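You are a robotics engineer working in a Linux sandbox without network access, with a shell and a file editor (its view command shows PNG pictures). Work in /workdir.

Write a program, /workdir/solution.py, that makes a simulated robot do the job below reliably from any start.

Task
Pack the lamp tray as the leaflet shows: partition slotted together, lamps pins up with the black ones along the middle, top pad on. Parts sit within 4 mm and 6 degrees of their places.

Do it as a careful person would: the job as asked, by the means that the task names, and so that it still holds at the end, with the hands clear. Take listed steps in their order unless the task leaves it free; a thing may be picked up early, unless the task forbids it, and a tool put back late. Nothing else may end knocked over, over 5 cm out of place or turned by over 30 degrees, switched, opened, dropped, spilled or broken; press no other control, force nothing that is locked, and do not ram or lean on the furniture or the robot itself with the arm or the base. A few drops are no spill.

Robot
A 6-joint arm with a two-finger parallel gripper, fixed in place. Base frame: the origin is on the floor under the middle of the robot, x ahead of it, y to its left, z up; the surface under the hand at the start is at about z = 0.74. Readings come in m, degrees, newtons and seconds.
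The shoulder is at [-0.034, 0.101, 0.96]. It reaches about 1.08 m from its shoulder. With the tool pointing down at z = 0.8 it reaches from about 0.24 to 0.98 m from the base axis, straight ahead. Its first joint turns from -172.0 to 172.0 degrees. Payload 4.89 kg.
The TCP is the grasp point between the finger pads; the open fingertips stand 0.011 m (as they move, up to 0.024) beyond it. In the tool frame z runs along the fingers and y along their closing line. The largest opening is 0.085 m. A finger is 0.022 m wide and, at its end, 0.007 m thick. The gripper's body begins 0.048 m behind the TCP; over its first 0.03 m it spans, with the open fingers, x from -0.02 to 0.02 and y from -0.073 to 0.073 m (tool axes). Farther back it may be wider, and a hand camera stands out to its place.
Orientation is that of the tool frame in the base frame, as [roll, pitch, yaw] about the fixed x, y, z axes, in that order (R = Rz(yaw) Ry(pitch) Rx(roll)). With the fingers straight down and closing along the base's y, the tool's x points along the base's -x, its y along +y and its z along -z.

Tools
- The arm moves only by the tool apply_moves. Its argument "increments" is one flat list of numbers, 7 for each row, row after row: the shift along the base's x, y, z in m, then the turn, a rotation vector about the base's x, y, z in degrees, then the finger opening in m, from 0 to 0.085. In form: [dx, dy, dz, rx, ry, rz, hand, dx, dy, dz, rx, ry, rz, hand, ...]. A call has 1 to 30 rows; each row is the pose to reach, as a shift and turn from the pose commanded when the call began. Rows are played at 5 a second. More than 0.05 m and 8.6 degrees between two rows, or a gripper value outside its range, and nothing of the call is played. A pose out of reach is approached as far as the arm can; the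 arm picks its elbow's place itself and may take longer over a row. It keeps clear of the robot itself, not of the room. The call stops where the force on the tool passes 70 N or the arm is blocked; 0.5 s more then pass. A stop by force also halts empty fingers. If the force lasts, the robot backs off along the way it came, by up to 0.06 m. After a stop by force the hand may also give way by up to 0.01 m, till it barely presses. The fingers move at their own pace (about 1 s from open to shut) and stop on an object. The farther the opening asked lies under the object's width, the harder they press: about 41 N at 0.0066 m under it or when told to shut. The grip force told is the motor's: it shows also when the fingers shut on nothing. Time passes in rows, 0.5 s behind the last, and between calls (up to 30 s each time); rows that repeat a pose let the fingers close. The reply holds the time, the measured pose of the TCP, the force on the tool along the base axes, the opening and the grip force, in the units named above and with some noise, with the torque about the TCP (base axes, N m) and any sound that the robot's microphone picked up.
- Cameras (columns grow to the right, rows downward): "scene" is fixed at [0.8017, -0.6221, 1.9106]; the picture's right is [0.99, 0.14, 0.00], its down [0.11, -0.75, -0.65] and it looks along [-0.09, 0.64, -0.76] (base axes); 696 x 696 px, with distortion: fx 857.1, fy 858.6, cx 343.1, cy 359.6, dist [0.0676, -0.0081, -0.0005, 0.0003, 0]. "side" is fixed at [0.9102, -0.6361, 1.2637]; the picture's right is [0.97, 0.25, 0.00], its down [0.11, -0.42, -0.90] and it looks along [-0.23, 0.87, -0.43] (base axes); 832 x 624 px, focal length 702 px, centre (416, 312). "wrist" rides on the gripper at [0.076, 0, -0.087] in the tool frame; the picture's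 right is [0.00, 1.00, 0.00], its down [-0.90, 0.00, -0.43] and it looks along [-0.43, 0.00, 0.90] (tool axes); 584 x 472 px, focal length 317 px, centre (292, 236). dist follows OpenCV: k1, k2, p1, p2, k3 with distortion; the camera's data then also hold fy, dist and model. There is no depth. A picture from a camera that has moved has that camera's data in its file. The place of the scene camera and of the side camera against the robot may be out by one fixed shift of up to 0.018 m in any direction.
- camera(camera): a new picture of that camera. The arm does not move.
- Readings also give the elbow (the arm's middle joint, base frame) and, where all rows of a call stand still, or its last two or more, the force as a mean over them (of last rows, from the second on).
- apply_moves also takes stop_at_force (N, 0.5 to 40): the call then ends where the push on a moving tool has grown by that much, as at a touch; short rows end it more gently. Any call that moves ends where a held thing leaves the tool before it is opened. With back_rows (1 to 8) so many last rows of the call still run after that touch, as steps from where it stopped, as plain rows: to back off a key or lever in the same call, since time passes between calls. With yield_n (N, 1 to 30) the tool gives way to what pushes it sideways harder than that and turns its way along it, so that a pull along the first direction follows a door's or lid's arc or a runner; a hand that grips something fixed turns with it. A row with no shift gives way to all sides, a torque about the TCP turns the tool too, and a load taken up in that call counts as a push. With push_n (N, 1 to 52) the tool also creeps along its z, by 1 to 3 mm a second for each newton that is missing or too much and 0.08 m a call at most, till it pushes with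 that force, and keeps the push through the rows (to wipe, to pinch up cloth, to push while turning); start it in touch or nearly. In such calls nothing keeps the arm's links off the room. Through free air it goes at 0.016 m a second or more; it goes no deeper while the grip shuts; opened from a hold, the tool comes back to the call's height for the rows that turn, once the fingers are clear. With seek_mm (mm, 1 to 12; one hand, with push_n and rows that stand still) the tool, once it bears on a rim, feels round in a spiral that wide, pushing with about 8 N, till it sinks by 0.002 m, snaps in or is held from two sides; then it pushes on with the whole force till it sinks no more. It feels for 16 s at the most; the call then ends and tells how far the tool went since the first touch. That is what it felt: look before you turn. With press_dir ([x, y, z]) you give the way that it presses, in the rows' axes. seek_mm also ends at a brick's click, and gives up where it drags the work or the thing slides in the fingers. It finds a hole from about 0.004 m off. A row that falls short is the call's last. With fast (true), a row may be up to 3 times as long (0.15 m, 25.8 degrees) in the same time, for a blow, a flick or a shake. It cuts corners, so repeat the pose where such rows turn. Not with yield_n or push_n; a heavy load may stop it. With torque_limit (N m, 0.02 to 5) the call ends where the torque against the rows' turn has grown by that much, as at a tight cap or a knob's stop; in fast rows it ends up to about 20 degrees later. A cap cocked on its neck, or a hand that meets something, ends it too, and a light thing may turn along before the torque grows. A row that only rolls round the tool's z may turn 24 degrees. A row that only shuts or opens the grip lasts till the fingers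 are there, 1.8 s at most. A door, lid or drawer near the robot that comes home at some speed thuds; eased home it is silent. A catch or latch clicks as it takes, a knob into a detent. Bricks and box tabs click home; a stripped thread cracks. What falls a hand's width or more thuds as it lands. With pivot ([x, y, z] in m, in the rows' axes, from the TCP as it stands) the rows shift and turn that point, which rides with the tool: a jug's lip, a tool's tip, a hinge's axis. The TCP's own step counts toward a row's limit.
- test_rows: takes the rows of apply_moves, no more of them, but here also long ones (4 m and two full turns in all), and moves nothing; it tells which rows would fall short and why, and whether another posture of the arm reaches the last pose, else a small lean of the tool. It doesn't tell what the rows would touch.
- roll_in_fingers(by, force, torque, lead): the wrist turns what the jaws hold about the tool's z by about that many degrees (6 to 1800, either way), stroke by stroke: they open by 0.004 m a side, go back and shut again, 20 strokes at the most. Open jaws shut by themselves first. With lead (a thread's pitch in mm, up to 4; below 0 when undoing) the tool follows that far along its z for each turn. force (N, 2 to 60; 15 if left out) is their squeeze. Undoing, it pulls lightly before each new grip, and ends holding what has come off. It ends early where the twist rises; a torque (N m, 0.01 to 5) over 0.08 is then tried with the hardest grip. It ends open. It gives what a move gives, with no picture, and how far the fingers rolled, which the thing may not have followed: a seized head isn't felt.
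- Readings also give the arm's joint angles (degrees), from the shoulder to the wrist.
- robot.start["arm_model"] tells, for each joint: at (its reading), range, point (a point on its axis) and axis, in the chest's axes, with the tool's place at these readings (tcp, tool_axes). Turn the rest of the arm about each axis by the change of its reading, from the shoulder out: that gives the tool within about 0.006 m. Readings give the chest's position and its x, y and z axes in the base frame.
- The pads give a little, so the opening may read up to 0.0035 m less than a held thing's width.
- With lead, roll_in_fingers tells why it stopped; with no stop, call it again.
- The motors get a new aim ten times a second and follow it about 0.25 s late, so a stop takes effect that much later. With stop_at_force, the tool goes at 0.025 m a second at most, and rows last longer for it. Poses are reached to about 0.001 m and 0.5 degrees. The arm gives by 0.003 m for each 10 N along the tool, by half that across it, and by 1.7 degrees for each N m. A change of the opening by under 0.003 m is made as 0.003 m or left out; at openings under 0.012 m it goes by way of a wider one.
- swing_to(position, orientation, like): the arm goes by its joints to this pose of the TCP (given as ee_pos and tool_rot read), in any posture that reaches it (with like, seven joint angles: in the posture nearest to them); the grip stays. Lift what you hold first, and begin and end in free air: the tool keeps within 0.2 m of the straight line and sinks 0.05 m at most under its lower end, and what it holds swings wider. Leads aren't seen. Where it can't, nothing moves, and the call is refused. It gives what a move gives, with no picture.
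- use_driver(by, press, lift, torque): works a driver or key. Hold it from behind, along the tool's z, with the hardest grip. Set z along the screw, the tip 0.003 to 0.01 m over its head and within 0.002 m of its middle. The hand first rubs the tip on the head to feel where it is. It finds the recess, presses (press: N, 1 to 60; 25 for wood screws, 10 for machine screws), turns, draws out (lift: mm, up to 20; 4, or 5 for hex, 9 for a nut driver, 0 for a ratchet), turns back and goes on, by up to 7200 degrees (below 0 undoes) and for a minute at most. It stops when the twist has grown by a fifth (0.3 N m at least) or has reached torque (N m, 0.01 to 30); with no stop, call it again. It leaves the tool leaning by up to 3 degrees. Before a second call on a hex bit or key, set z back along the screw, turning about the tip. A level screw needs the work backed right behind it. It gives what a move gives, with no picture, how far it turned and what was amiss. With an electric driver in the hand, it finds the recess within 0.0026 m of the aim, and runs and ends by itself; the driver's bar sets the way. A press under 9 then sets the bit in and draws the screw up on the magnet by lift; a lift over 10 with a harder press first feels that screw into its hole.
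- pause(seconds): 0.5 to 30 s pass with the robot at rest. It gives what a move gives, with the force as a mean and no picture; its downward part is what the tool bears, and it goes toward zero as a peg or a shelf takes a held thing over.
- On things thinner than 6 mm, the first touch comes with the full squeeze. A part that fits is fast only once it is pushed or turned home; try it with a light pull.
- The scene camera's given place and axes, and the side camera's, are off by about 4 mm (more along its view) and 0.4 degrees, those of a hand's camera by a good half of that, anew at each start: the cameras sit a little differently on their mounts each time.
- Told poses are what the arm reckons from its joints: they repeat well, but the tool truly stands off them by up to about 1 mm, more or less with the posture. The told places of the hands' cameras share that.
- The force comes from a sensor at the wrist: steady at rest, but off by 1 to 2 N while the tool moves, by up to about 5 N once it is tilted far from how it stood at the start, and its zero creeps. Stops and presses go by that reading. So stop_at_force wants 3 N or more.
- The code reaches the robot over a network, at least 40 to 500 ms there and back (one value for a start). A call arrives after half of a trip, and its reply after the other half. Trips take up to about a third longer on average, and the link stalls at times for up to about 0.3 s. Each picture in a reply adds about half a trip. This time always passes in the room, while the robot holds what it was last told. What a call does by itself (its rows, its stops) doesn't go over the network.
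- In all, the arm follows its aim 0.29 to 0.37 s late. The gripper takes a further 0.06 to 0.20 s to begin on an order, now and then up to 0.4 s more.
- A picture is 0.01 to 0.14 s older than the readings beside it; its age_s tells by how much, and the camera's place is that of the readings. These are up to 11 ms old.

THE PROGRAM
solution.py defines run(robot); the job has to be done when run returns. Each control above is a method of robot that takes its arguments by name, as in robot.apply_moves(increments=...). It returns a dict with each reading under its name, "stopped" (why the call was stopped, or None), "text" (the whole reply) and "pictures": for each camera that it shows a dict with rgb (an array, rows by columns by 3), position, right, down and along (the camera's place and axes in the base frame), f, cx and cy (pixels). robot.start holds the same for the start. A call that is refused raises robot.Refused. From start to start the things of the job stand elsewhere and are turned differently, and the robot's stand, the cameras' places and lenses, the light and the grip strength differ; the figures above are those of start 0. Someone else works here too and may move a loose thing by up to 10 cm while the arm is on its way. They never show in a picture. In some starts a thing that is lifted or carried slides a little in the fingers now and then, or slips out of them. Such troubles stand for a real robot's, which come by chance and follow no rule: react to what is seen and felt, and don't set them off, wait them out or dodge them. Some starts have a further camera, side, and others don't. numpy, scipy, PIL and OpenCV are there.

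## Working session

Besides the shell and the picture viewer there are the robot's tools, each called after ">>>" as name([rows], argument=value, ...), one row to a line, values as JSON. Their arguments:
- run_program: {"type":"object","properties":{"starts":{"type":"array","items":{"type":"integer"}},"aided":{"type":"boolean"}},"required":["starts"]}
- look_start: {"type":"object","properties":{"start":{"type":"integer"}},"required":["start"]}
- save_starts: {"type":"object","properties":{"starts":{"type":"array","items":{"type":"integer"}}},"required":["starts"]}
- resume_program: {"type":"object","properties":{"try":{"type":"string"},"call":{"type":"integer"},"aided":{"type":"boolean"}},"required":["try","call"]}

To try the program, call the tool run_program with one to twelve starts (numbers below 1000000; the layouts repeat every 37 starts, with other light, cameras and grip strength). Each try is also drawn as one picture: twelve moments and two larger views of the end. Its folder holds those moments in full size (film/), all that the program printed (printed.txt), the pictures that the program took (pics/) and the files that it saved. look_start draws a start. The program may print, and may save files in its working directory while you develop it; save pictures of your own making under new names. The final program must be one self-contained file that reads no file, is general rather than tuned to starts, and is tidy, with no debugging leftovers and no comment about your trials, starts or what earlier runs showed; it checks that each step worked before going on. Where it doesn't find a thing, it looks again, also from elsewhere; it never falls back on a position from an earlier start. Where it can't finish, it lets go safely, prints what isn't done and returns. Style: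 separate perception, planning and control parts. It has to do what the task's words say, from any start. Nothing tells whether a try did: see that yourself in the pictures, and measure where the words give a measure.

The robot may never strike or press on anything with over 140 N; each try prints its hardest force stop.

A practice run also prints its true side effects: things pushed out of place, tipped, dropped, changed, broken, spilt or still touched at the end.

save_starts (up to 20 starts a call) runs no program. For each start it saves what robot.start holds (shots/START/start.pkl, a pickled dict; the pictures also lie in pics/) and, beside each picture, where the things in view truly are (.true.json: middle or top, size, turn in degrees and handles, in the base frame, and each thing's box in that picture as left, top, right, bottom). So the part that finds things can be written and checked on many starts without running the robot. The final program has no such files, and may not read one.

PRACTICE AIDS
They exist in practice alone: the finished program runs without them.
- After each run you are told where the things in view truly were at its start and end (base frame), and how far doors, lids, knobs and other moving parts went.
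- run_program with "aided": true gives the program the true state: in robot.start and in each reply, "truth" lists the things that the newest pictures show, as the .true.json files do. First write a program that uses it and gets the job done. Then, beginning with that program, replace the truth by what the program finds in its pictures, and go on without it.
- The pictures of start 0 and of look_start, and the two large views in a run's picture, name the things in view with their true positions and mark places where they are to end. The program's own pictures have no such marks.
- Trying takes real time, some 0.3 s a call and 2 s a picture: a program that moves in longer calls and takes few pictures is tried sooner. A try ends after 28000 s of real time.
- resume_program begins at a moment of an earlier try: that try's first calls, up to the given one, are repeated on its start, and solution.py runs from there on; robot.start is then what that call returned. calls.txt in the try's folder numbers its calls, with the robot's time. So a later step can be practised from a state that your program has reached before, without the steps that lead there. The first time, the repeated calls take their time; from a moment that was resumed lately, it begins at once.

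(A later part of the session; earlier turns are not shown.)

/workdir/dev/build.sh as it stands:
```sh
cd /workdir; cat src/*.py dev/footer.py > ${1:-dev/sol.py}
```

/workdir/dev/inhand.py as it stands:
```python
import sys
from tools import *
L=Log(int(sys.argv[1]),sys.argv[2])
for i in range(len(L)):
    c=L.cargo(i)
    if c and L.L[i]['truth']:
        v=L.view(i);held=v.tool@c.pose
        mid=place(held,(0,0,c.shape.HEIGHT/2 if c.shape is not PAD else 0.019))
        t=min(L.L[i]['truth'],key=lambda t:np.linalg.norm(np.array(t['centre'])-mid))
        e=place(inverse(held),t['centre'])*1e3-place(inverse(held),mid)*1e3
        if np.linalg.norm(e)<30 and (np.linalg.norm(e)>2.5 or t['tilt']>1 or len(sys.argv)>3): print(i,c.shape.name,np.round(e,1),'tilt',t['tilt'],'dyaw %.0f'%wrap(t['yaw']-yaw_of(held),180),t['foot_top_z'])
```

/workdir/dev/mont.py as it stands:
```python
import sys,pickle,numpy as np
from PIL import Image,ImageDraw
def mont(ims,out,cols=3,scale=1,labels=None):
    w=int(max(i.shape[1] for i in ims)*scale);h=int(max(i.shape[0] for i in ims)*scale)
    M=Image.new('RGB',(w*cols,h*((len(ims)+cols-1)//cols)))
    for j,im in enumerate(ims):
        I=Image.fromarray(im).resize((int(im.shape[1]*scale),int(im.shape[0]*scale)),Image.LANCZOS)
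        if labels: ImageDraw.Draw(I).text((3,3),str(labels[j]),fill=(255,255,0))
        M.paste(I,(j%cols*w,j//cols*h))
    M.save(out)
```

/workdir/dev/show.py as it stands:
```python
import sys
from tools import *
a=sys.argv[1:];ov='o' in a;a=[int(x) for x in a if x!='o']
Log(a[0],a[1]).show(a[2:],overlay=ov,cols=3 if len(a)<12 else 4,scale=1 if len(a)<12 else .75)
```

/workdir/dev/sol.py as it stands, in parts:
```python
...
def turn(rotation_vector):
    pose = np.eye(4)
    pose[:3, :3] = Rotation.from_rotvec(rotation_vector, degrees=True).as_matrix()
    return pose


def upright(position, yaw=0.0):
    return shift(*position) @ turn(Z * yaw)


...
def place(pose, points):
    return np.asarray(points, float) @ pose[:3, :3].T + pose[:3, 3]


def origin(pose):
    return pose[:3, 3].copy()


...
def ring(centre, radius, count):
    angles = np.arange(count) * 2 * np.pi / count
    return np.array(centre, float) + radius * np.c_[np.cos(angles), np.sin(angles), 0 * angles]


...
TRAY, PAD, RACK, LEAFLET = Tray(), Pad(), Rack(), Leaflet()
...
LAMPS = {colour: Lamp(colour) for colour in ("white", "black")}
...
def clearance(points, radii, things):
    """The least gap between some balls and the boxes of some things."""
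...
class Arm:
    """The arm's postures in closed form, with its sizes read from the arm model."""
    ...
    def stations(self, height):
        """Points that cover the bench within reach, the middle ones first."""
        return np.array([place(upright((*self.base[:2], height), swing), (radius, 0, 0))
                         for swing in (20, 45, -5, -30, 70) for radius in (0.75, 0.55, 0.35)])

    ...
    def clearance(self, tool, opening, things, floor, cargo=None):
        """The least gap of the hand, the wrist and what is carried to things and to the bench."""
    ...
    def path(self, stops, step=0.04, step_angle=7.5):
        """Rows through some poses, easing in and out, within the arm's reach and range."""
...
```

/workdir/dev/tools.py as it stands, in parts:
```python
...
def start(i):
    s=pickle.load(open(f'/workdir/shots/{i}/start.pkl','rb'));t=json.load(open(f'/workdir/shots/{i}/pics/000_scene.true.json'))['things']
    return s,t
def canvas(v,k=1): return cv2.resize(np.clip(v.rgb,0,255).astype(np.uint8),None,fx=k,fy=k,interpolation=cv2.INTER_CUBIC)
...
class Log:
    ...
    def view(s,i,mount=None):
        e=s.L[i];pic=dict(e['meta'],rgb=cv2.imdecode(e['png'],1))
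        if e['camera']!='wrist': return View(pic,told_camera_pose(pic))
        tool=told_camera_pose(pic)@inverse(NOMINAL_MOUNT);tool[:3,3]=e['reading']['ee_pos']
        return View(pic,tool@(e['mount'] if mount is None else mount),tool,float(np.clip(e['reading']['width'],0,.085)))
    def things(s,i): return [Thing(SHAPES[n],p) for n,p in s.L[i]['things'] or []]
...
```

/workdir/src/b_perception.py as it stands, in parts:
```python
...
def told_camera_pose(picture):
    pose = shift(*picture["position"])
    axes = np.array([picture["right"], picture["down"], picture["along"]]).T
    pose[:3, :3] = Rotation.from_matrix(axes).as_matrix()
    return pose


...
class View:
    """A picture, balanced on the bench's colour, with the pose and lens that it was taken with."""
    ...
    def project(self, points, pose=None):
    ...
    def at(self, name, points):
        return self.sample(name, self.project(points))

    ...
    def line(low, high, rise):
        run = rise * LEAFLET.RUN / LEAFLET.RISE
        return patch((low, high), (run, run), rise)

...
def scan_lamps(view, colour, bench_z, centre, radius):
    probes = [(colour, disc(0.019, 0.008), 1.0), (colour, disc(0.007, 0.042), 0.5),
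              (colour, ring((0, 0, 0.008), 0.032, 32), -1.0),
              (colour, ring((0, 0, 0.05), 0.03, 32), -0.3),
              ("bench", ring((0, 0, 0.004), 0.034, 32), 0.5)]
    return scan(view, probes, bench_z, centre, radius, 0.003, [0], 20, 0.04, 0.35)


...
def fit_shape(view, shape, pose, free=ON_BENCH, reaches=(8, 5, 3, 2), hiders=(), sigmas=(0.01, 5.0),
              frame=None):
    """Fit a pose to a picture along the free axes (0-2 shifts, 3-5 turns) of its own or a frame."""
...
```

>>> run_program(starts=[1,6,27,29], aided=true)

```text
start 1: the program ran to its end; ended at 849 s after 414 calls; force stops 0; side effects: none; picture: runs/008_start1/film.png
truly, at the start (base frame, m): lamp tray middle [0.701, 0.151, 0.764], turned -49.0 degrees; long partition strip middle [0.748, -0.129, 0.766], turned -41.0 degrees; long partition strip middle [0.771, -0.103, 0.766], turned -41.0 degrees; short partition strip middle [0.681, -0.206, 0.766], turned -41.0 degrees; short partition strip middle [0.704, -0.18, 0.766], turned -41.0 degrees; short partition strip middle [0.726, -0.155, 0.766], turned -41.0 degrees; white spot lamp middle [0.479, 0.231, 0.769], turned -23.0 degrees; white spot lamp middle [0.258, 0.247, 0.769], turned 122.0 degrees; white spot lamp middle [0.491, 0.02, 0.769], turned -98.0 degrees; white spot lamp middle [0.448, 0.361, 0.769], turned -73.0 degrees; black spot lamp middle [0.314, 0.19, 0.769], turned -153.0 degrees; black spot lamp middle [0.369, 0.286, 0.769], turned 27.0 degrees; black spot lamp middle [0.441, 0.095, 0.769], turned -108.0 degrees; black spot lamp middle [0.594, 0.484, 0.769], turned -99.0 degrees; white spot lamp middle [0.599, 0.046, 0.769], turned 71.0 degrees; white spot lamp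 middle [0.402, 0.441, 0.769], turned -3.0 degrees
truly, at the end (base frame, m): lamp tray middle [0.701, 0.151, 0.764], turned -48.0 degrees; long partition strip middle [0.68, 0.132, 0.762], turned -48.0 degrees; long partition strip middle [0.723, 0.17, 0.762], turned -48.0 degrees; short partition strip middle [0.739, 0.108, 0.762], turned 42.0 degrees; short partition strip middle [0.664, 0.194, 0.762], turned 42.0 degrees; short partition strip middle [0.701, 0.151, 0.762], turned 42.0 degrees; white spot lamp middle [0.724, 0.21, 0.773], turned -48.0 degrees; white spot lamp middle [0.716, 0.05, 0.773], turned 131.0 degrees; white spot lamp middle [0.763, 0.167, 0.773], turned -50.0 degrees; white spot lamp middle [0.801, 0.125, 0.773], turned -49.0 degrees; black spot lamp middle [0.719, 0.13, 0.773], turned 135.0 degrees; black spot lamp middle [0.758, 0.087, 0.773], turned -48.0 degrees; black spot lamp middle [0.644, 0.215, 0.773], turned -47.0 degrees; black spot lamp middle [0.683, 0.172, 0.773], turned -49.0 degrees; white spot lamp middle [0.687, 0.253, 0.773], turned 132.0 degrees; white spot lamp middle [0.64, 0.134, 0.773], turned -48.0 degrees
                                                                                                                                                                                                                                                                                                                                                                                                                                                                                                                                                                                                                                                                                                                                                                                                                                                                                                                                                                                                                                                                                                                                                                                                                                                              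                                                                                                                                                                                                                                                                                                                                                                                                                                                                                                                                                                                                                                                                                                                                                                                                                                                                                                                                                                                                                                                                                                                                                                                                                                                             
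SUMMARY packed 18 events ['SHORT 5']
cpu 18.549089053 calls 414 pics 99

start 6: the program ran to its end; ended at 560 s after 277 calls; force stops 0; side effects: none; picture: runs/008_start6/film.png
truly, at the start (base frame, m): lamp tray middle [0.675, 0.081, 0.764], turned -32.0 degrees; long partition strip middle [0.936, -0.127, 0.766], turned -49.0 degrees; long partition strip middle [0.962, -0.105, 0.766], turned -49.0 degrees; short partition strip middle [0.86, -0.194, 0.766], turned -49.0 degrees; short partition strip middle [0.885, -0.172, 0.766], turned -49.0 degrees; short partition strip middle [0.911, -0.15, 0.766], turned -49.0 degrees; white spot lamp middle [0.442, 0.194, 0.769], turned -7.0 degrees; white spot lamp middle [0.381, 0.259, 0.769], turned -167.0 degrees; white spot lamp middle [0.551, 0.218, 0.769], turned -135.0 degrees; white spot lamp middle [0.633, 0.386, 0.769], turned -165.0 degrees; black spot lamp middle [0.42, 0.365, 0.769], turned -30.0 degrees; black spot lamp middle [0.577, 0.328, 0.769], turned -51.0 degrees; black spot lamp middle [0.734, 0.543, 0.769], turned -102.0 degrees; black spot lamp middle [0.693, 0.301, 0.769], turned -136.0 degrees; white spot lamp middle [0.479, 0.289, 0.769], turned 161.0 degrees; white spot lamp middle [0.477, 0.423, 0.769], turned -153.0 degrees
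truly, at the end (base frame, m): lamp tray middle [0.675, 0.081, 0.764], turned -31.0 degrees; long partition strip middle [0.661, 0.056, 0.762], turned -31.0 degrees; long partition strip middle [0.69, 0.105, 0.762], turned -31.0 degrees; short partition strip middle [0.724, 0.051, 0.762], turned 59.0 degrees; short partition strip middle [0.627, 0.11, 0.762], turned 59.0 degrees; short partition strip middle [0.676, 0.081, 0.762], turned 59.0 degrees; white spot lamp middle [0.442, 0.194, 0.769], turned -7.0 degrees; white spot lamp middle [0.381, 0.259, 0.769], turned -167.0 degrees; white spot lamp middle [0.777, 0.085, 0.773], turned 148.0 degrees; white spot lamp middle [0.681, 0.143, 0.773], turned 149.0 degrees; black spot lamp middle [0.699, 0.066, 0.773], turned -30.0 degrees; black spot lamp middle [0.651, 0.096, 0.773], turned -29.0 degrees; black spot lamp middle [0.725, 0.53, 0.769], turned -112.0 degrees; black spot lamp middle [0.602, 0.125, 0.773], turned 148.0 degrees; white spot lamp middle [0.479, 0.289, 0.769], turned 161.0 degrees; white spot lamp middle [0.477, 0.423, 0.769], turned -153.0 degrees
                                                                                                                                                                                                                                                                                                                                                                                                                                                                                                                                                                                                                                                                                                                                                                                                                                                                                                                                                                                                                                                                                                                                                                                                                                                                                                            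                                                                                                                                                                                                                                                                                                                                                                                                                                                                                                                                                                                                                                                                                                                                                                                                                                                                                                                                                                                                                                                                                                                                                                                         
SUMMARY packed 12 events ['SHORT 3', 'SLIPPED black lamp']
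cpu 10.491412736 calls 277 pics 68

start 27: the program ran to its end; ended at 888 s after 403 calls; force stops 0; side effects: none; picture: runs/008_start27/film.png
truly, at the start (base frame, m): lamp tray middle [0.761, 0.063, 0.764], turned -46.0 degrees; long partition strip middle [0.9, -0.198, 0.766], turned -33.0 degrees; long partition strip middle [0.918, -0.17, 0.766], turned -33.0 degrees; short partition strip middle [0.845, -0.284, 0.766], turned -33.0 degrees; short partition strip middle [0.863, -0.255, 0.766], turned -33.0 degrees; short partition strip middle [0.881, -0.227, 0.766], turned -33.0 degrees; white spot lamp middle [0.495, 0.225, 0.769], turned 38.0 degrees; white spot lamp middle [0.378, 0.146, 0.769], turned -86.0 degrees; white spot lamp middle [0.496, 0.088, 0.769], turned -158.0 degrees; white spot lamp middle [0.568, 0.174, 0.769], turned -73.0 degrees; black spot lamp middle [0.623, -0.046, 0.769], turned -150.0 degrees; black spot lamp middle [0.696, 0.299, 0.769], turned -60.0 degrees; black spot lamp middle [0.719, 0.412, 0.769], turned 134.0 degrees; black spot lamp middle [0.634, 0.365, 0.769], turned 131.0 degrees; white spot lamp middle [0.447, 0.305, 0.769], turned 17.0 degrees; white spot lamp middle [0.616, 0.249, 0.769], turned -12.0 degrees
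truly, at the end (base frame, m): lamp tray middle [0.761, 0.063, 0.764], turned -46.0 degrees; long partition strip middle [0.741, 0.043, 0.762], turned -46.0 degrees; long partition strip middle [0.782, 0.083, 0.762], turned -46.0 degrees; short partition strip middle [0.801, 0.022, 0.762], turned 44.0 degrees; short partition strip middle [0.722, 0.104, 0.762], turned 44.0 degrees; short partition strip middle [0.761, 0.063, 0.762], turned 44.0 degrees; white spot lamp middle [0.863, 0.041, 0.773], turned -44.0 degrees; white spot lamp middle [0.7, 0.044, 0.773], turned -45.0 degrees; white spot lamp middle [0.822, 0.083, 0.773], turned 136.0 degrees; white spot lamp middle [0.743, 0.164, 0.773], turned -48.0 degrees; black spot lamp middle [0.702, 0.126, 0.773], turned 133.0 degrees; black spot lamp middle [0.742, 0.083, 0.773], turned -47.0 degrees; black spot lamp middle [0.82, 0.001, 0.773], turned 134.0 degrees; black spot lamp middle [0.781, 0.043, 0.773], turned 134.0 degrees; white spot lamp middle [0.78, -0.037, 0.773], turned -46.0 degrees; white spot lamp middle [0.782, 0.123, 0.773], turned -46.0 degrees
                                                                                                                                                                                                                                                                                                                                                                                                                                                                                                                                                                                                                                                                                                                                                                                                                                                                                                                                                                                                                                                                                                                                                                                                                                                                                                              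                                                                                                                                                                                                                                                                                                                                                                                                                                                                                                                                                                                                                                                                                                                                                                                                                                                                                                                                                                                                                                                                                                                                                                                                                       
SUMMARY packed 18 events []
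cpu 13.63628924 calls 403 pics 92

start 29: the program ran to its end; ended at 869 s after 475 calls; force stops 0; side effects: none; picture: runs/008_start29/film.png
truly, at the start (base frame, m): lamp tray middle [0.825, 0.231, 0.764], turned -45.0 degrees; long partition strip middle [0.938, -0.034, 0.766], turned -41.0 degrees; long partition strip middle [0.96, -0.008, 0.766], turned -41.0 degrees; short partition strip middle [0.871, -0.111, 0.766], turned -41.0 degrees; short partition strip middle [0.893, -0.085, 0.766], turned -41.0 degrees; short partition strip middle [0.915, -0.06, 0.766], turned -41.0 degrees; white spot lamp middle [0.715, 0.114, 0.769], turned 81.0 degrees; white spot lamp middle [0.439, 0.35, 0.769], turned -180.0 degrees; white spot lamp middle [0.653, 0.312, 0.769], turned -45.0 degrees; white spot lamp middle [0.622, 0.425, 0.769], turned -82.0 degrees; black spot lamp middle [0.555, 0.225, 0.769], turned 92.0 degrees; black spot lamp middle [0.504, 0.425, 0.769], turned 10.0 degrees; black spot lamp middle [0.621, 0.16, 0.769], turned 137.0 degrees; black spot lamp middle [0.776, 0.599, 0.769], turned -123.0 degrees; white spot lamp middle [0.567, 0.348, 0.769], turned 155.0 degrees; white spot lamp middle [0.566, 0.49, 0.769], turned -166.0 degrees
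truly, at the end (base frame, m): lamp tray middle [0.824, 0.23, 0.764], turned -45.0 degrees; long partition strip middle [0.804, 0.21, 0.762], turned -45.0 degrees; long partition strip middle [0.844, 0.251, 0.762], turned -45.0 degrees; short partition strip middle [0.865, 0.19, 0.762], turned 46.0 degrees; short partition strip middle [0.784, 0.271, 0.762], turned 46.0 degrees; short partition strip middle [0.824, 0.231, 0.762], turned 46.0 degrees; white spot lamp middle [0.803, 0.332, 0.773], turned 132.0 degrees; white spot lamp middle [0.439, 0.35, 0.769], turned -180.0 degrees; white spot lamp middle [0.845, 0.291, 0.773], turned -45.0 degrees; white spot lamp middle [0.886, 0.251, 0.773], turned -46.0 degrees; black spot lamp middle [0.803, 0.25, 0.773], turned 134.0 degrees; black spot lamp middle [0.844, 0.21, 0.773], turned -44.0 degrees; black spot lamp middle [0.763, 0.291, 0.773], turned 135.0 degrees; black spot lamp middle [0.776, 0.599, 0.769], turned -123.0 degrees; white spot lamp middle [0.926, 0.211, 0.773], turned 135.0 degrees; white spot lamp middle [0.566, 0.49, 0.769], turned -166.0 degrees
                                                                                                                                                                                                                                                                                                                                                                                                                                                                                                                                                                                                                                                                                                                                                                                                                                                                                                                                                                                                                                                                                                                                                                                                                                                                                                               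                                                                                                                                                                                                                                                                                                                                                                                                                                                                                                                                                                                                                                                                                                                                                                                                                                                                                                                                                                                                                                               
SUMMARY packed 12 events ['NOTFOUND black lamp', 'NOTFOUND black lamp', 'NOTFOUND black lamp', 'NOTFOUND black lamp', 'NOTFOUND black lamp', 'NOTFOUND black lamp', 'NOTFOUND black lamp']
cpu 18.264006306000002 calls 475 pics 159
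```

```bash
cd /workdir && grep -v '^ *$' runs/008_start6/printed.txt | tail -14 | cut -c1-300; tail -12 runs/008_start6/calls.txt | cut -c1-200; echo; grep -v '^ *$' runs/008_start29/printed.txt | grep -n -A28 -m1 'packed black' | tail -3;  grep -B22 -m1 NOTFOUND runs/008_start29/printed.txt | cut -c1-120; python3 dev/inhand.py 8 1;python3 dev/inhand.py 8 6; python3 dev/inhand.py 8 27; python3 dev/inhand.py 8 29
```

```text
    tray [0.0 0.1 0.0 | 0.0 0.0 0.1] 1.0000 0.0001
    packed black lamp [-0.7 -0.5 0.0 | 0.0 0.0 0.0] 0.8058
PIC 64 call 265 wrist t 535.8
    lamp [734.7 543.1 739.2 | 0.0 0.0 0.0] [734.5 542.9 739.2 | 0.0 0.0 78.0] 0.7722
PIC 65 call 268 wrist t 543.4
    above [-0.7 -0.5 0.0 | 0.0 0.0 0.0] 0.8315 0.0001
    gripped 0.0218
STOP call 273 stopped in row 6: the held thing left the tool; the commanded pose is now the measured one [0.7349, 0.5424, 0.8772] [-0.1, 0.2, -0.6] [-0.03, 0.0, 0.01] 0.0
    SLIPPED black lamp [734.8 542.4 877.5 | 64.2 168.1 0.4]
PIC 66 call 275 wrist t 556.3
PIC 67 call 277 wrist t 559.4
Not done: slipped
SUMMARY packed 12 events ['SHORT 3', 'SLIPPED black lamp']
cpu 10.491412736 calls 277 pics 68
266 541.4 s apply_moves
267 543.4 s apply_moves
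268 543.6 s camera
269 546.5 s apply_moves
270 549.2 s apply_moves
271 551.0 s apply_moves
272 553.4 s apply_moves
273 555.1 s apply_moves
274 556.3 s pause
275 556.5 s camera
276 559.4 s apply_moves
277 559.6 s camera

159-PIC 63 call 282 scene t 554.0
160-PIC 64 call 284 wrist t 557.0
161-PIC 65 call 286 wrist t 559.9
PIC 50 call 217 wrist t 431.8
    above [-0.1 -0.3 0.0 | 0.0 0.0 0.0] 0.7931 0.0001
    gripped 0.0221
PIC 51 call 225 wrist t 447.7
    tray [-0.1 0.4 0.0 | 0.0 0.0 0.0] 0.9833 0.0000
    lowered 0.0003 (0.4000 0.2000 -0.3000) (-0.0300 0.0700 0.0000)
PIC 52 call 234 wrist t 466.4
    tray [-0.1 -0.4 0.0 | 0.0 0.0 0.0] 0.9580 0.0000
    packed black lamp [-0.3 -0.5 0.0 | 0.0 0.0 -0.0] 0.8013
PIC 53 call 236 wrist t 469.3
    lamp [555.7 225.0 740.0 | 0.0 0.0 0.0] [555.4 224.8 740.0 | 0.0 0.0 93.0] 0.8313
PIC 54 call 238 wrist t 472.1
    above [-0.6 -0.1 0.0 | 0.0 0.0 0.0] 0.8295 0.0001
    gripped 0.0224
PIC 55 call 246 wrist t 488.4
    tray [0.1 -0.1 0.0 | 0.0 0.0 -0.0] 1.0000 0.0000
    lowered 0.0008 (0.3000 0.2000 -0.9000) (-0.0300 0.0600 0.0100)
PIC 56 call 254 wrist t 504.3
    tray [0.2 0.3 0.0 | 0.0 0.0 0.0] 1.0000 0.0000
    packed black lamp [-0.5 -1.0 0.0 | 0.0 0.0 0.0] 0.7970
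PIC 57 call 256 wrist t 507.8
PIC 58 call 258 wrist t 509.6
    NOTFOUND black lamp
58 black lamp [ 0.9  0.1 -4. ] tilt 0 dyaw 2 [0.821, 0.88]
43 white lamp [-0.3  0.2 -4. ] tilt 1 dyaw -2 [0.821, 0.881]
```

```bash
cd /workdir && python3 dev/show.py 8 29 o 57 58 59 60 61 62 && cp v/a.png v/b.png && python3 - <<'E'
import sys;sys.path.insert(0,'dev')
from tools import *
L=Log(8,29)
for i in (57,58):
    v=L.view(i);p=upright((.776,.599,.74))
    print([fmt(t) for t in L.things(i) if t.shape.name in('leaflet','black lamp')])
    print(fmt(scan_lamps(v,'black',.74,origin(p),.2)[:3]),fmt(fit_shape(v,LAMPS['black'],p,(0,1),(9,5,3,2))))
    print(clearance(np.array([origin(p)+.01*Z]),0,[t for t in L.things(i) if t.shape is LEAFLET]))
E
```

```text
['leaflet[996.0 382.0 740.0 | -27.7 12.3 -46.9]', 'black lamp[764.0 290.8 745.0 | 0.0 0.0 -44.7]', 'black lamp[804.5 250.7 745.0 | 0.0 0.0 -44.7]', 'black lamp[503.7 426.7 740.0 | 0.0 0.0 0.0]']
() Fit([776.0 599.0 740.0 | 0.0 0.0 0.0] 0.00 1000.00mm)
0.08393834371475124
['leaflet[996.0 382.0 740.0 | -27.7 12.3 -46.9]', 'black lamp[764.0 290.8 745.0 | 0.0 0.0 -44.7]', 'black lamp[804.5 250.7 745.0 | 0.0 0.0 -44.7]', 'black lamp[547.6 365.6 740.0 | 0.0 0.0 0.0]']
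() Fit([776.0 599.0 740.0 | 0.0 0.0 0.0] 0.00 1000.00mm)
0.08393834371475124
```

View /workdir/v/b.png

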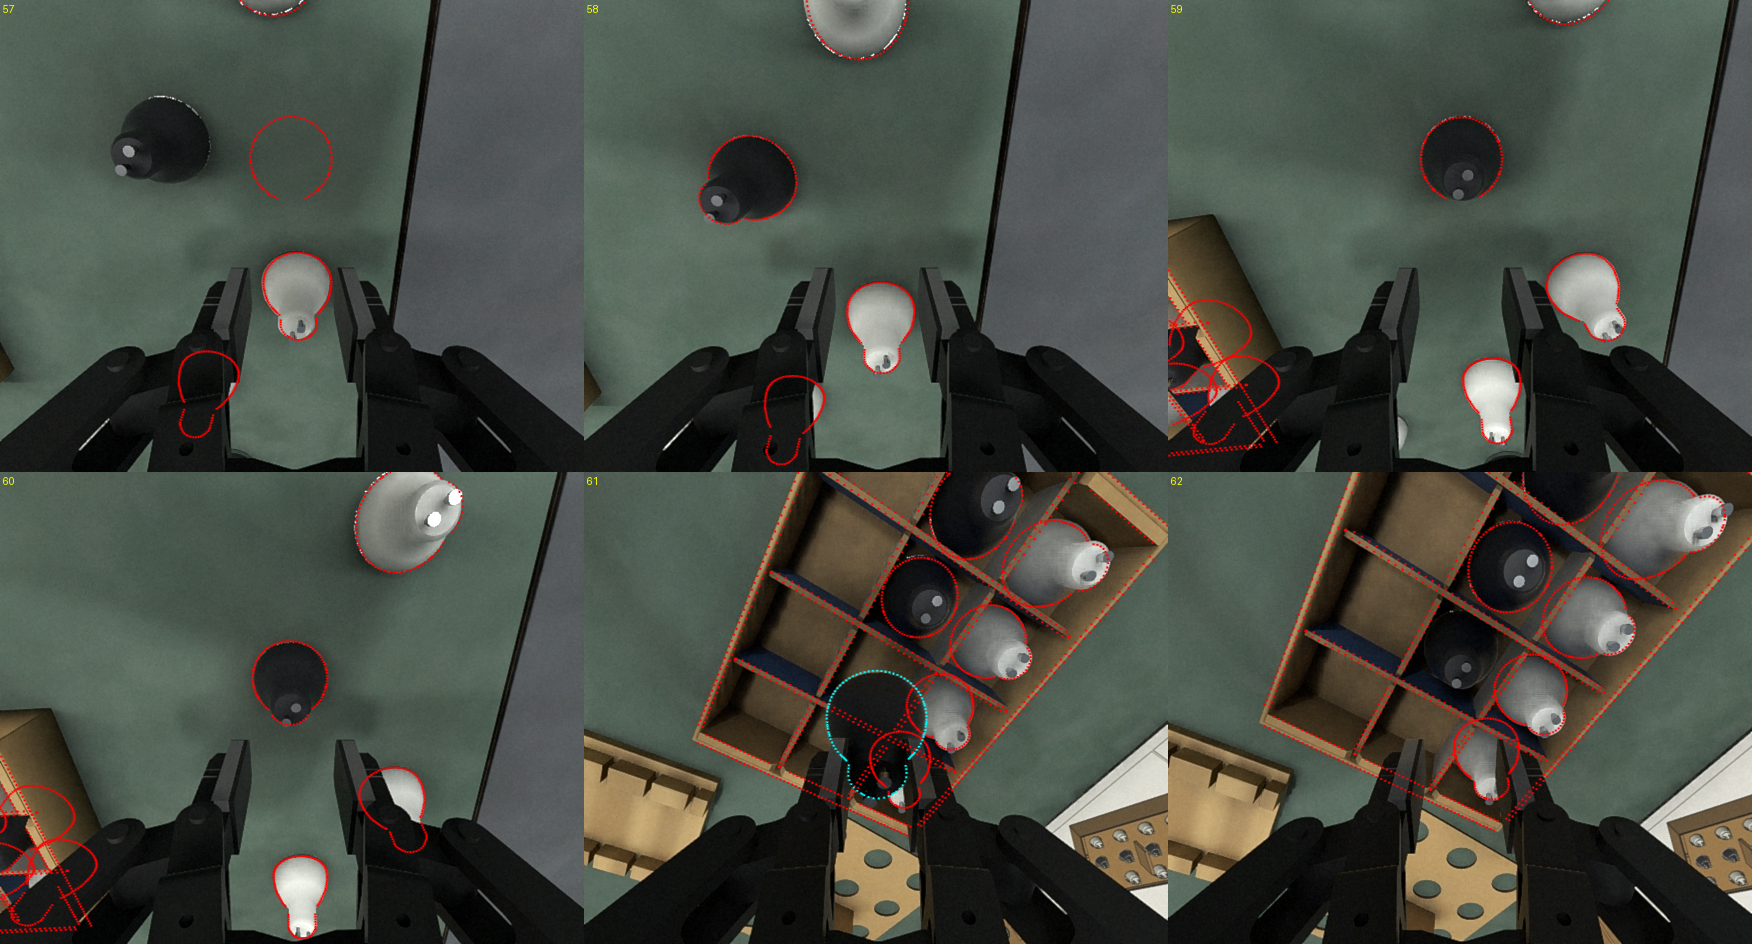

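```bash
cd /workdir && cat > dev/t21.py <<'E'
from tools import *
L=Log(8,29);p=upright((.776,.599,.74));ims=[];lab=[]
for i in range(63,79):
    v=L.view(i);u=v.project(place(p,[(0,0,.02)]))[0];cl=v.at('clear',place(p,ring((0,0,.01),.03,16))).mean()
    hits=scan_lamps(v,'black',.74,origin(p),.05)
    print(i,np.round(u),'%.2f'%cl,fmt(hits[:1]),hits and fmt(fit_shape(v,LAMPS['black'],hits[0][0],(0,1),(9,5,3,2))))
    if cl>0: ims.append(canvas(v));lab.append(i)
mont(ims[:6],'/workdir/v/a.png',3,1,labels=lab)
print(Arm(start(29)[0]).stations(.74))
E
python3 dev/t21.py
```

```text
63 [404. 210.] 1.00 () []
64 [566. 263.] 0.81 (([776.0 593.0 740.0 | 0.0 0.0 0.0] 0.6419)) Fit([776.2 603.6 740.0 | 0.0 0.0 0.0] 1.00 0.17mm)
65 [517. 387.] 0.00 () []
66 [481. 471.] 0.00 () []
67 [223. 303.] 0.31 () []
68 [234. 413.] 0.19 () []
69 [243. 489.] 0.00 () []
70 [1067.   44.] 0.00 () []
71 [869. 248.] 0.00 () []
72 [766. 379.] 0.00 () []
73 [1084. -557.] 0.00 () []
74 [1084. -199.] 0.00 () []
75 [1084.  118.] 0.00 () []
76 [-162.  207.] 0.00 () []
77 [-66. 350.] 0.00 () []
78 [ -6. 444.] 0.00 () []
[[ 0.7646  0.2564  0.74  ]
 [ 0.5766  0.188   0.74  ]
 [ 0.3887  0.1196  0.74  ]
 [ 0.5901  0.5302  0.74  ]
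 [ 0.4487  0.3888  0.74  ]
 [ 0.3073  0.2474  0.74  ]
 [ 0.8069 -0.0655  0.74  ]
 [ 0.6077 -0.048   0.74  ]
 [ 0.4085 -0.0306  0.74  ]
 [ 0.7093 -0.3751  0.74  ]
 [ 0.5361 -0.2751  0.74  ]
 [ 0.3629 -0.1751  0.74  ]
 [ 0.3163  0.7047  0.74  ]
 [ 0.2479  0.5167  0.74  ]
 [ 0.1795  0.3288  0.74  ]]
```

View /workdir/v/a.png

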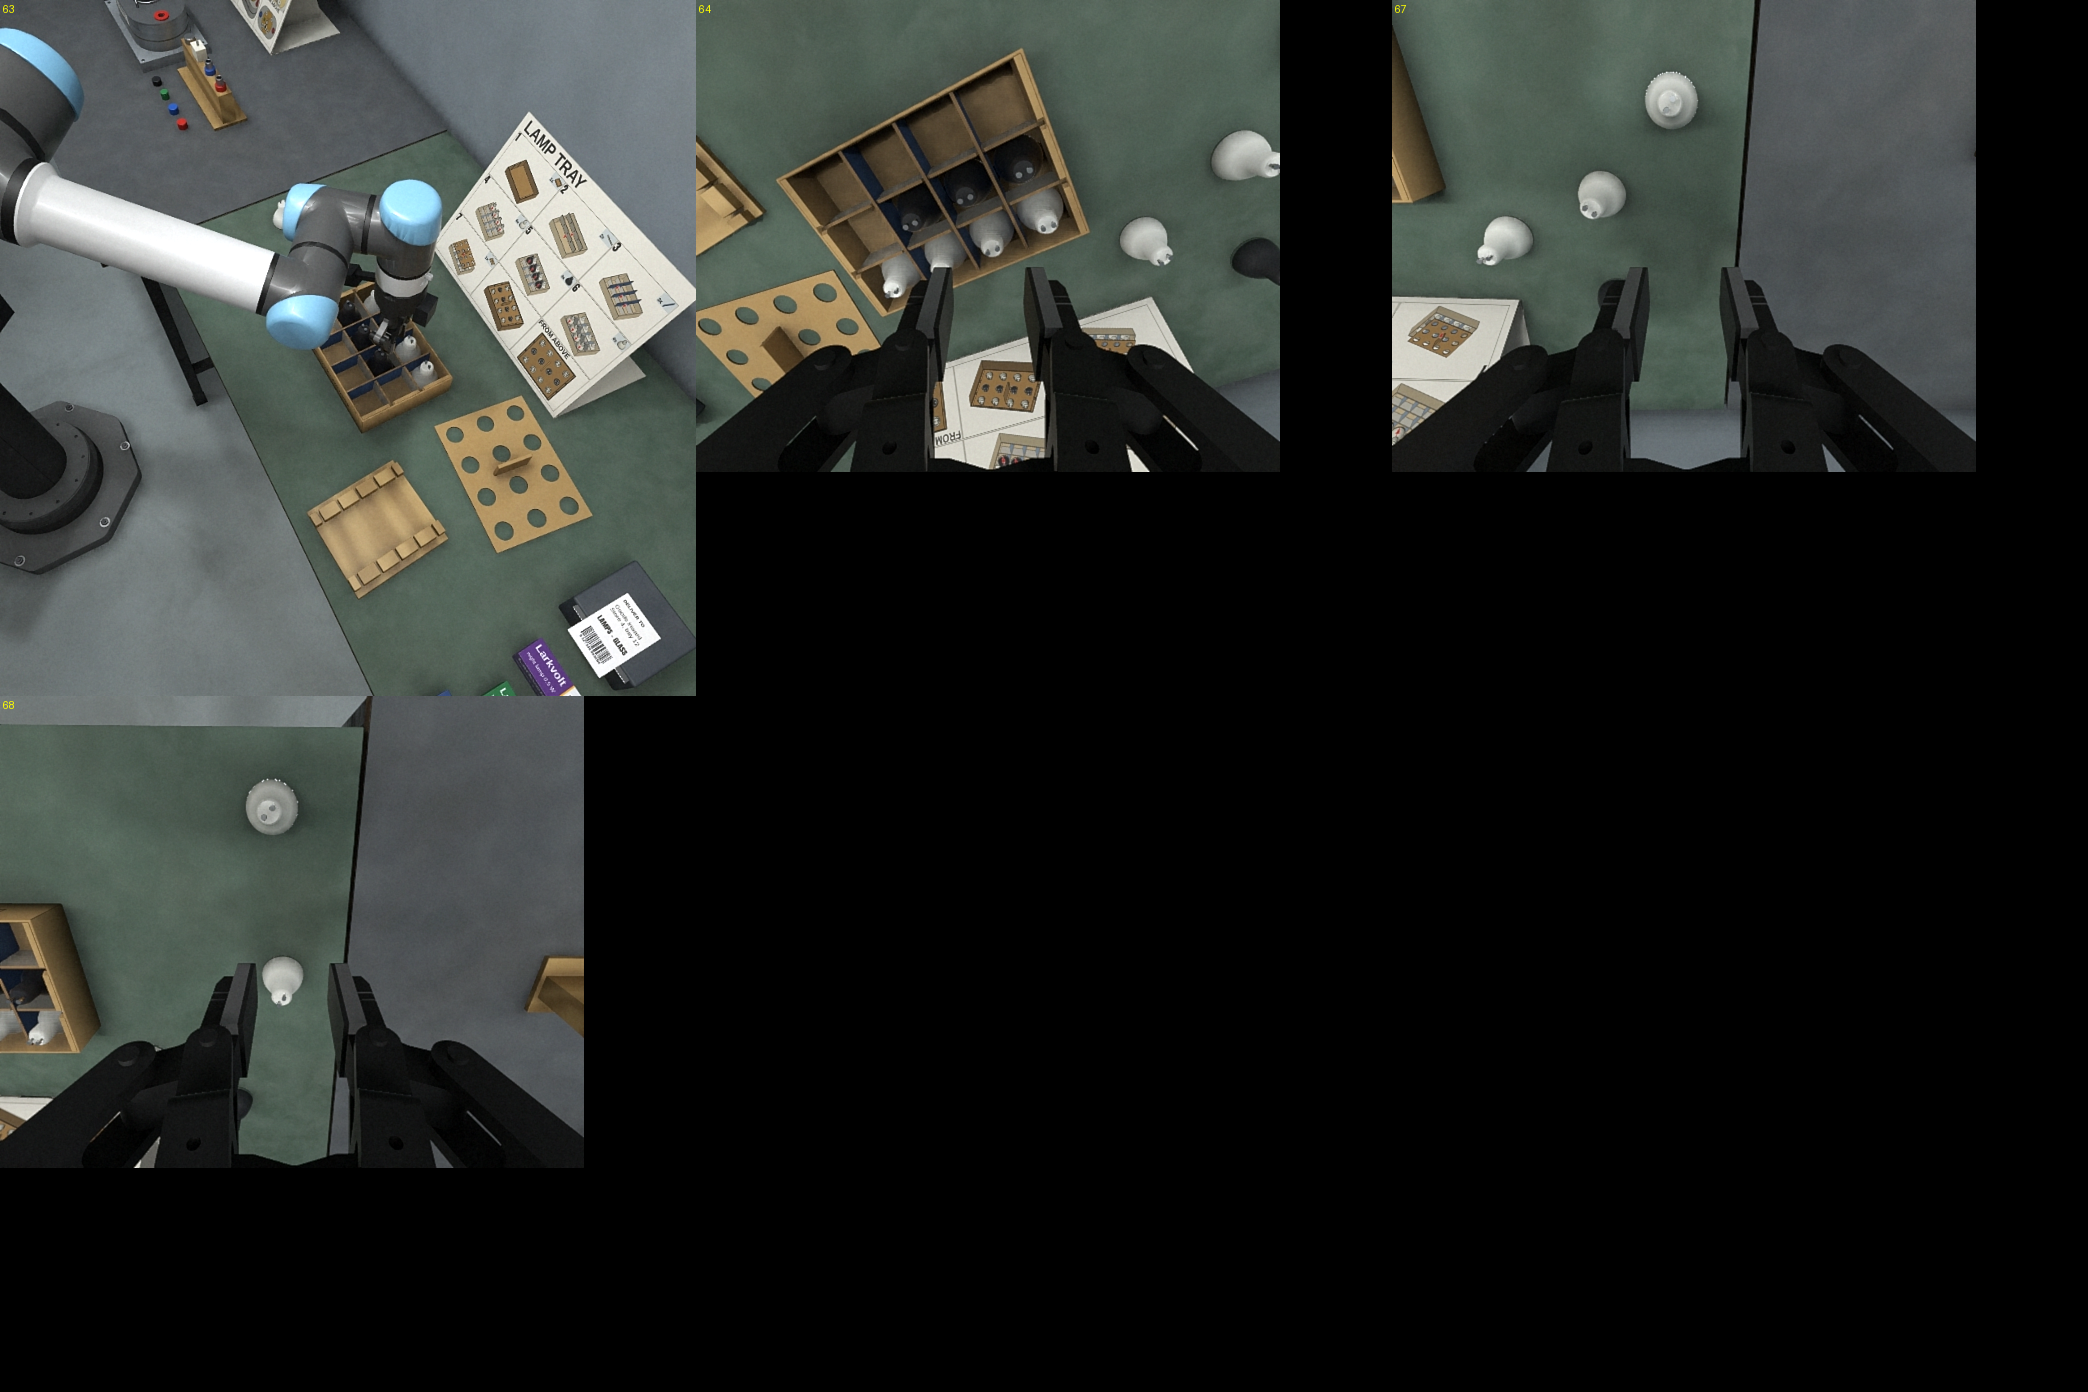

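```bash
cd /workdir && cat > dev/t22.py <<'E'
from tools import *
Ls=pickle.load(open('dev/layouts.pkl','rb'))
print(type(Ls),(Ls[0].keys() if hasattr(Ls[0],'keys') else [type(x) for x in Ls[0]]))
ims=[]
for k in range(37):
    s,T=start(k);pic=s['pictures']['scene'];v=View(pic,told_camera_pose(pic));arm=Arm(s)
    P=np.array([t['centre'] for t in T if 'spot' in t['name']])-arm.base
    r=np.linalg.norm(P[:,:2],axis=1);a=np.degrees(np.arctan2(P[:,1],P[:,0]))
    xs,ys=np.meshgrid(np.arange(-.1,1.5,.005),np.arange(1.2,-.8,-.005))
    G=np.dstack([xs,ys,xs*0+.74]);im=np.clip(v.at('colour',G),0,255).astype(np.uint8).copy()
    px=lambda p:(int((p[0]+.1)/.005),int((1.2-p[1])/.005))
    for R in(.9,1.05): cv2.circle(im,px(arm.base),int(R/.005),(255,0,0),1)
    for an in (-30,0,30,60): cv2.line(im,px(arm.base),px(arm.base+turn(Z*an)[:3,0]*1.05),(255,255,0),1)
    ims.append(im)
    print(k,np.round(arm.base,2),np.round(s['ee_pos'],2),np.round(pic['position'],2),'r %.2f %.2f a %.0f %.0f'%(r.min(),r.max(),a.min(),a.max()))
mont(ims[::2][:18],'/workdir/v/a.png',6,1,labels=list(range(0,37,2)))
E
python3 dev/t22.py
```

```text
<class 'dict'> dict_keys(['tray', 'pad', 'leaflet', 'things'])
0 [0.06 0.   0.96] [0.26 0.37 1.  ] [ 0.8  -0.62  1.91] r 0.46 0.89 a 7 55
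1 [ 0.06 -0.    0.96] [0.49 0.38 1.09] [ 0.81 -0.56  1.61] r 0.32 0.72 a 3 52
2 [0.06 0.   0.96] [0.4  0.22 1.08] [ 0.68 -0.58  1.53] r 0.36 0.79 a -3 56
3 [0.06 0.   0.96] [ 0.63 -0.04  1.04] [0.06 0.36 1.56] r 0.36 0.78 a -3 41
4 [ 0.06 -0.    0.96] [0.57 0.06 1.06] [ 0.9  -1.11  2.12] r 0.45 0.93 a -2 46
5 [0.06 0.   0.96] [0.62 0.06 0.99] [ 1.15 -0.42  1.49] r 0.46 0.80 a 7 53
6 [ 0.06 -0.    0.96] [0.49 0.22 1.04] [ 0.94 -0.52  1.68] r 0.41 0.87 a 24 45
7 [ 0.06 -0.    0.96] [ 0.42 -0.24  0.99] [ 0.94 -0.68  1.51] r 0.38 0.83 a -6 51
8 [ 0.06 -0.    0.96] [0.55 0.11 1.03] [-0.13  0.5   1.49] r 0.46 0.83 a 3 50
9 [ 0.06 -0.    0.96] [0.53 0.05 1.09] [-0.02  0.36  1.62] r 0.30 0.71 a 7 56
10 [0.06 0.   0.96] [0.26 0.39 1.08] [ 0.68 -0.6   1.56] r 0.37 0.74 a 4 58
11 [ 0.06 -0.    0.96] [ 0.57 -0.2   1.04] [ 1.06 -0.55  1.39] r 0.48 0.84 a 12 57
12 [ 0.06 -0.    0.96] [ 0.61 -0.18  1.08] [0.11 0.32 1.64] r 0.43 0.74 a 16 56
13 [0.06 0.   0.96] [ 0.62 -0.13  1.07] [0.11 0.45 1.55] r 0.46 0.79 a -1 43
14 [0.06 0.   0.96] [0.58 0.17 1.08] [ 0.89 -0.81  1.81] r 0.34 0.78 a 12 53
15 [0.06 0.   0.96] [0.38 0.49 1.09] [ 0.64 -0.48  1.67] r 0.43 0.71 a -1 47
16 [0.06 0.   0.96] [0.55 0.03 1.04] [ 0.88 -0.46  1.59] r 0.46 0.83 a 11 51
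17 [0.06 0.   0.96] [0.61 0.11 1.02] [ 0.98 -0.48  1.61] r 0.50 0.93 a 8 40
18 [0.06 0.   0.96] [ 0.5  -0.22  1.07] [ 1.16 -0.96  1.65] r 0.46 0.86 a -3 42
19 [ 0.06 -0.    0.96] [0.5  0.36 1.06] [ 0.77 -0.53  1.7 ] r 0.38 0.85 a -9 40
20 [0.06 0.   0.96] [0.41 0.25 1.04] [ 0.82 -0.3   1.69] r 0.44 0.85 a 4 58
21 [0.06 0.   0.96] [ 0.46 -0.2   1.02] [ 1.15 -0.69  1.4 ] r 0.42 0.84 a -1 35
22 [0.06 0.   0.96] [0.56 0.05 1.06] [0.06 0.48 1.62] r 0.43 0.76 a 9 58
23 [0.06 0.   0.96] [ 0.6  -0.17  1.08] [ 1.09 -0.86  1.65] r 0.50 0.83 a 3 45
24 [0.06 0.   0.96] [ 0.45 -0.16  0.99] [ 0.78 -0.6   1.95] r 0.45 0.79 a 32 55
25 [ 0.06 -0.    0.96] [0.51 0.22 1.01] [ 0.79 -0.44  1.71] r 0.40 0.74 a 3 53
26 [0.06 0.   0.96] [0.41 0.44 1.03] [ 0.74 -0.86  1.96] r 0.37 0.79 a -7 38
27 [0.06 0.   0.96] [ 0.46 -0.22  1.02] [ 0.9  -0.76  1.52] r 0.35 0.78 a -5 38
28 [0.06 0.   0.96] [ 0.48 -0.33  1.06] [ 0.99 -0.84  1.42] r 0.35 0.74 a -15 38
29 [ 0.06 -0.    0.96] [0.24 0.36 1.04] [ 0.93 -0.34  1.74] r 0.52 0.93 a 10 44
30 [0.06 0.   0.96] [0.55 0.11 1.  ] [ 0.77 -0.75  1.54] r 0.37 0.76 a -6 47
31 [ 0.06 -0.    0.96] [ 0.44 -0.13  0.99] [ 0.81 -0.64  1.58] r 0.42 0.89 a 5 51
32 [0.06 0.   0.96] [0.41 0.21 1.07] [ 0.69 -0.7   1.51] r 0.40 0.76 a 1 53
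33 [0.06 0.   0.96] [0.59 0.11 1.08] [ 0.79 -0.43  1.68] r 0.45 0.83 a -4 54
34 [ 0.06 -0.    0.96] [ 0.44 -0.19  0.99] [ 1.02 -0.96  1.79] r 0.37 0.61 a 1 48
35 [0.06 0.   0.96] [0.56 0.21 1.07] [ 0.93 -0.59  1.48] r 0.49 0.75 a 11 56
36 [0.06 0.   0.96] [0.56 0.03 1.09] [ 0.94 -0.51  1.57] r 0.54 0.91 a 9 42
```

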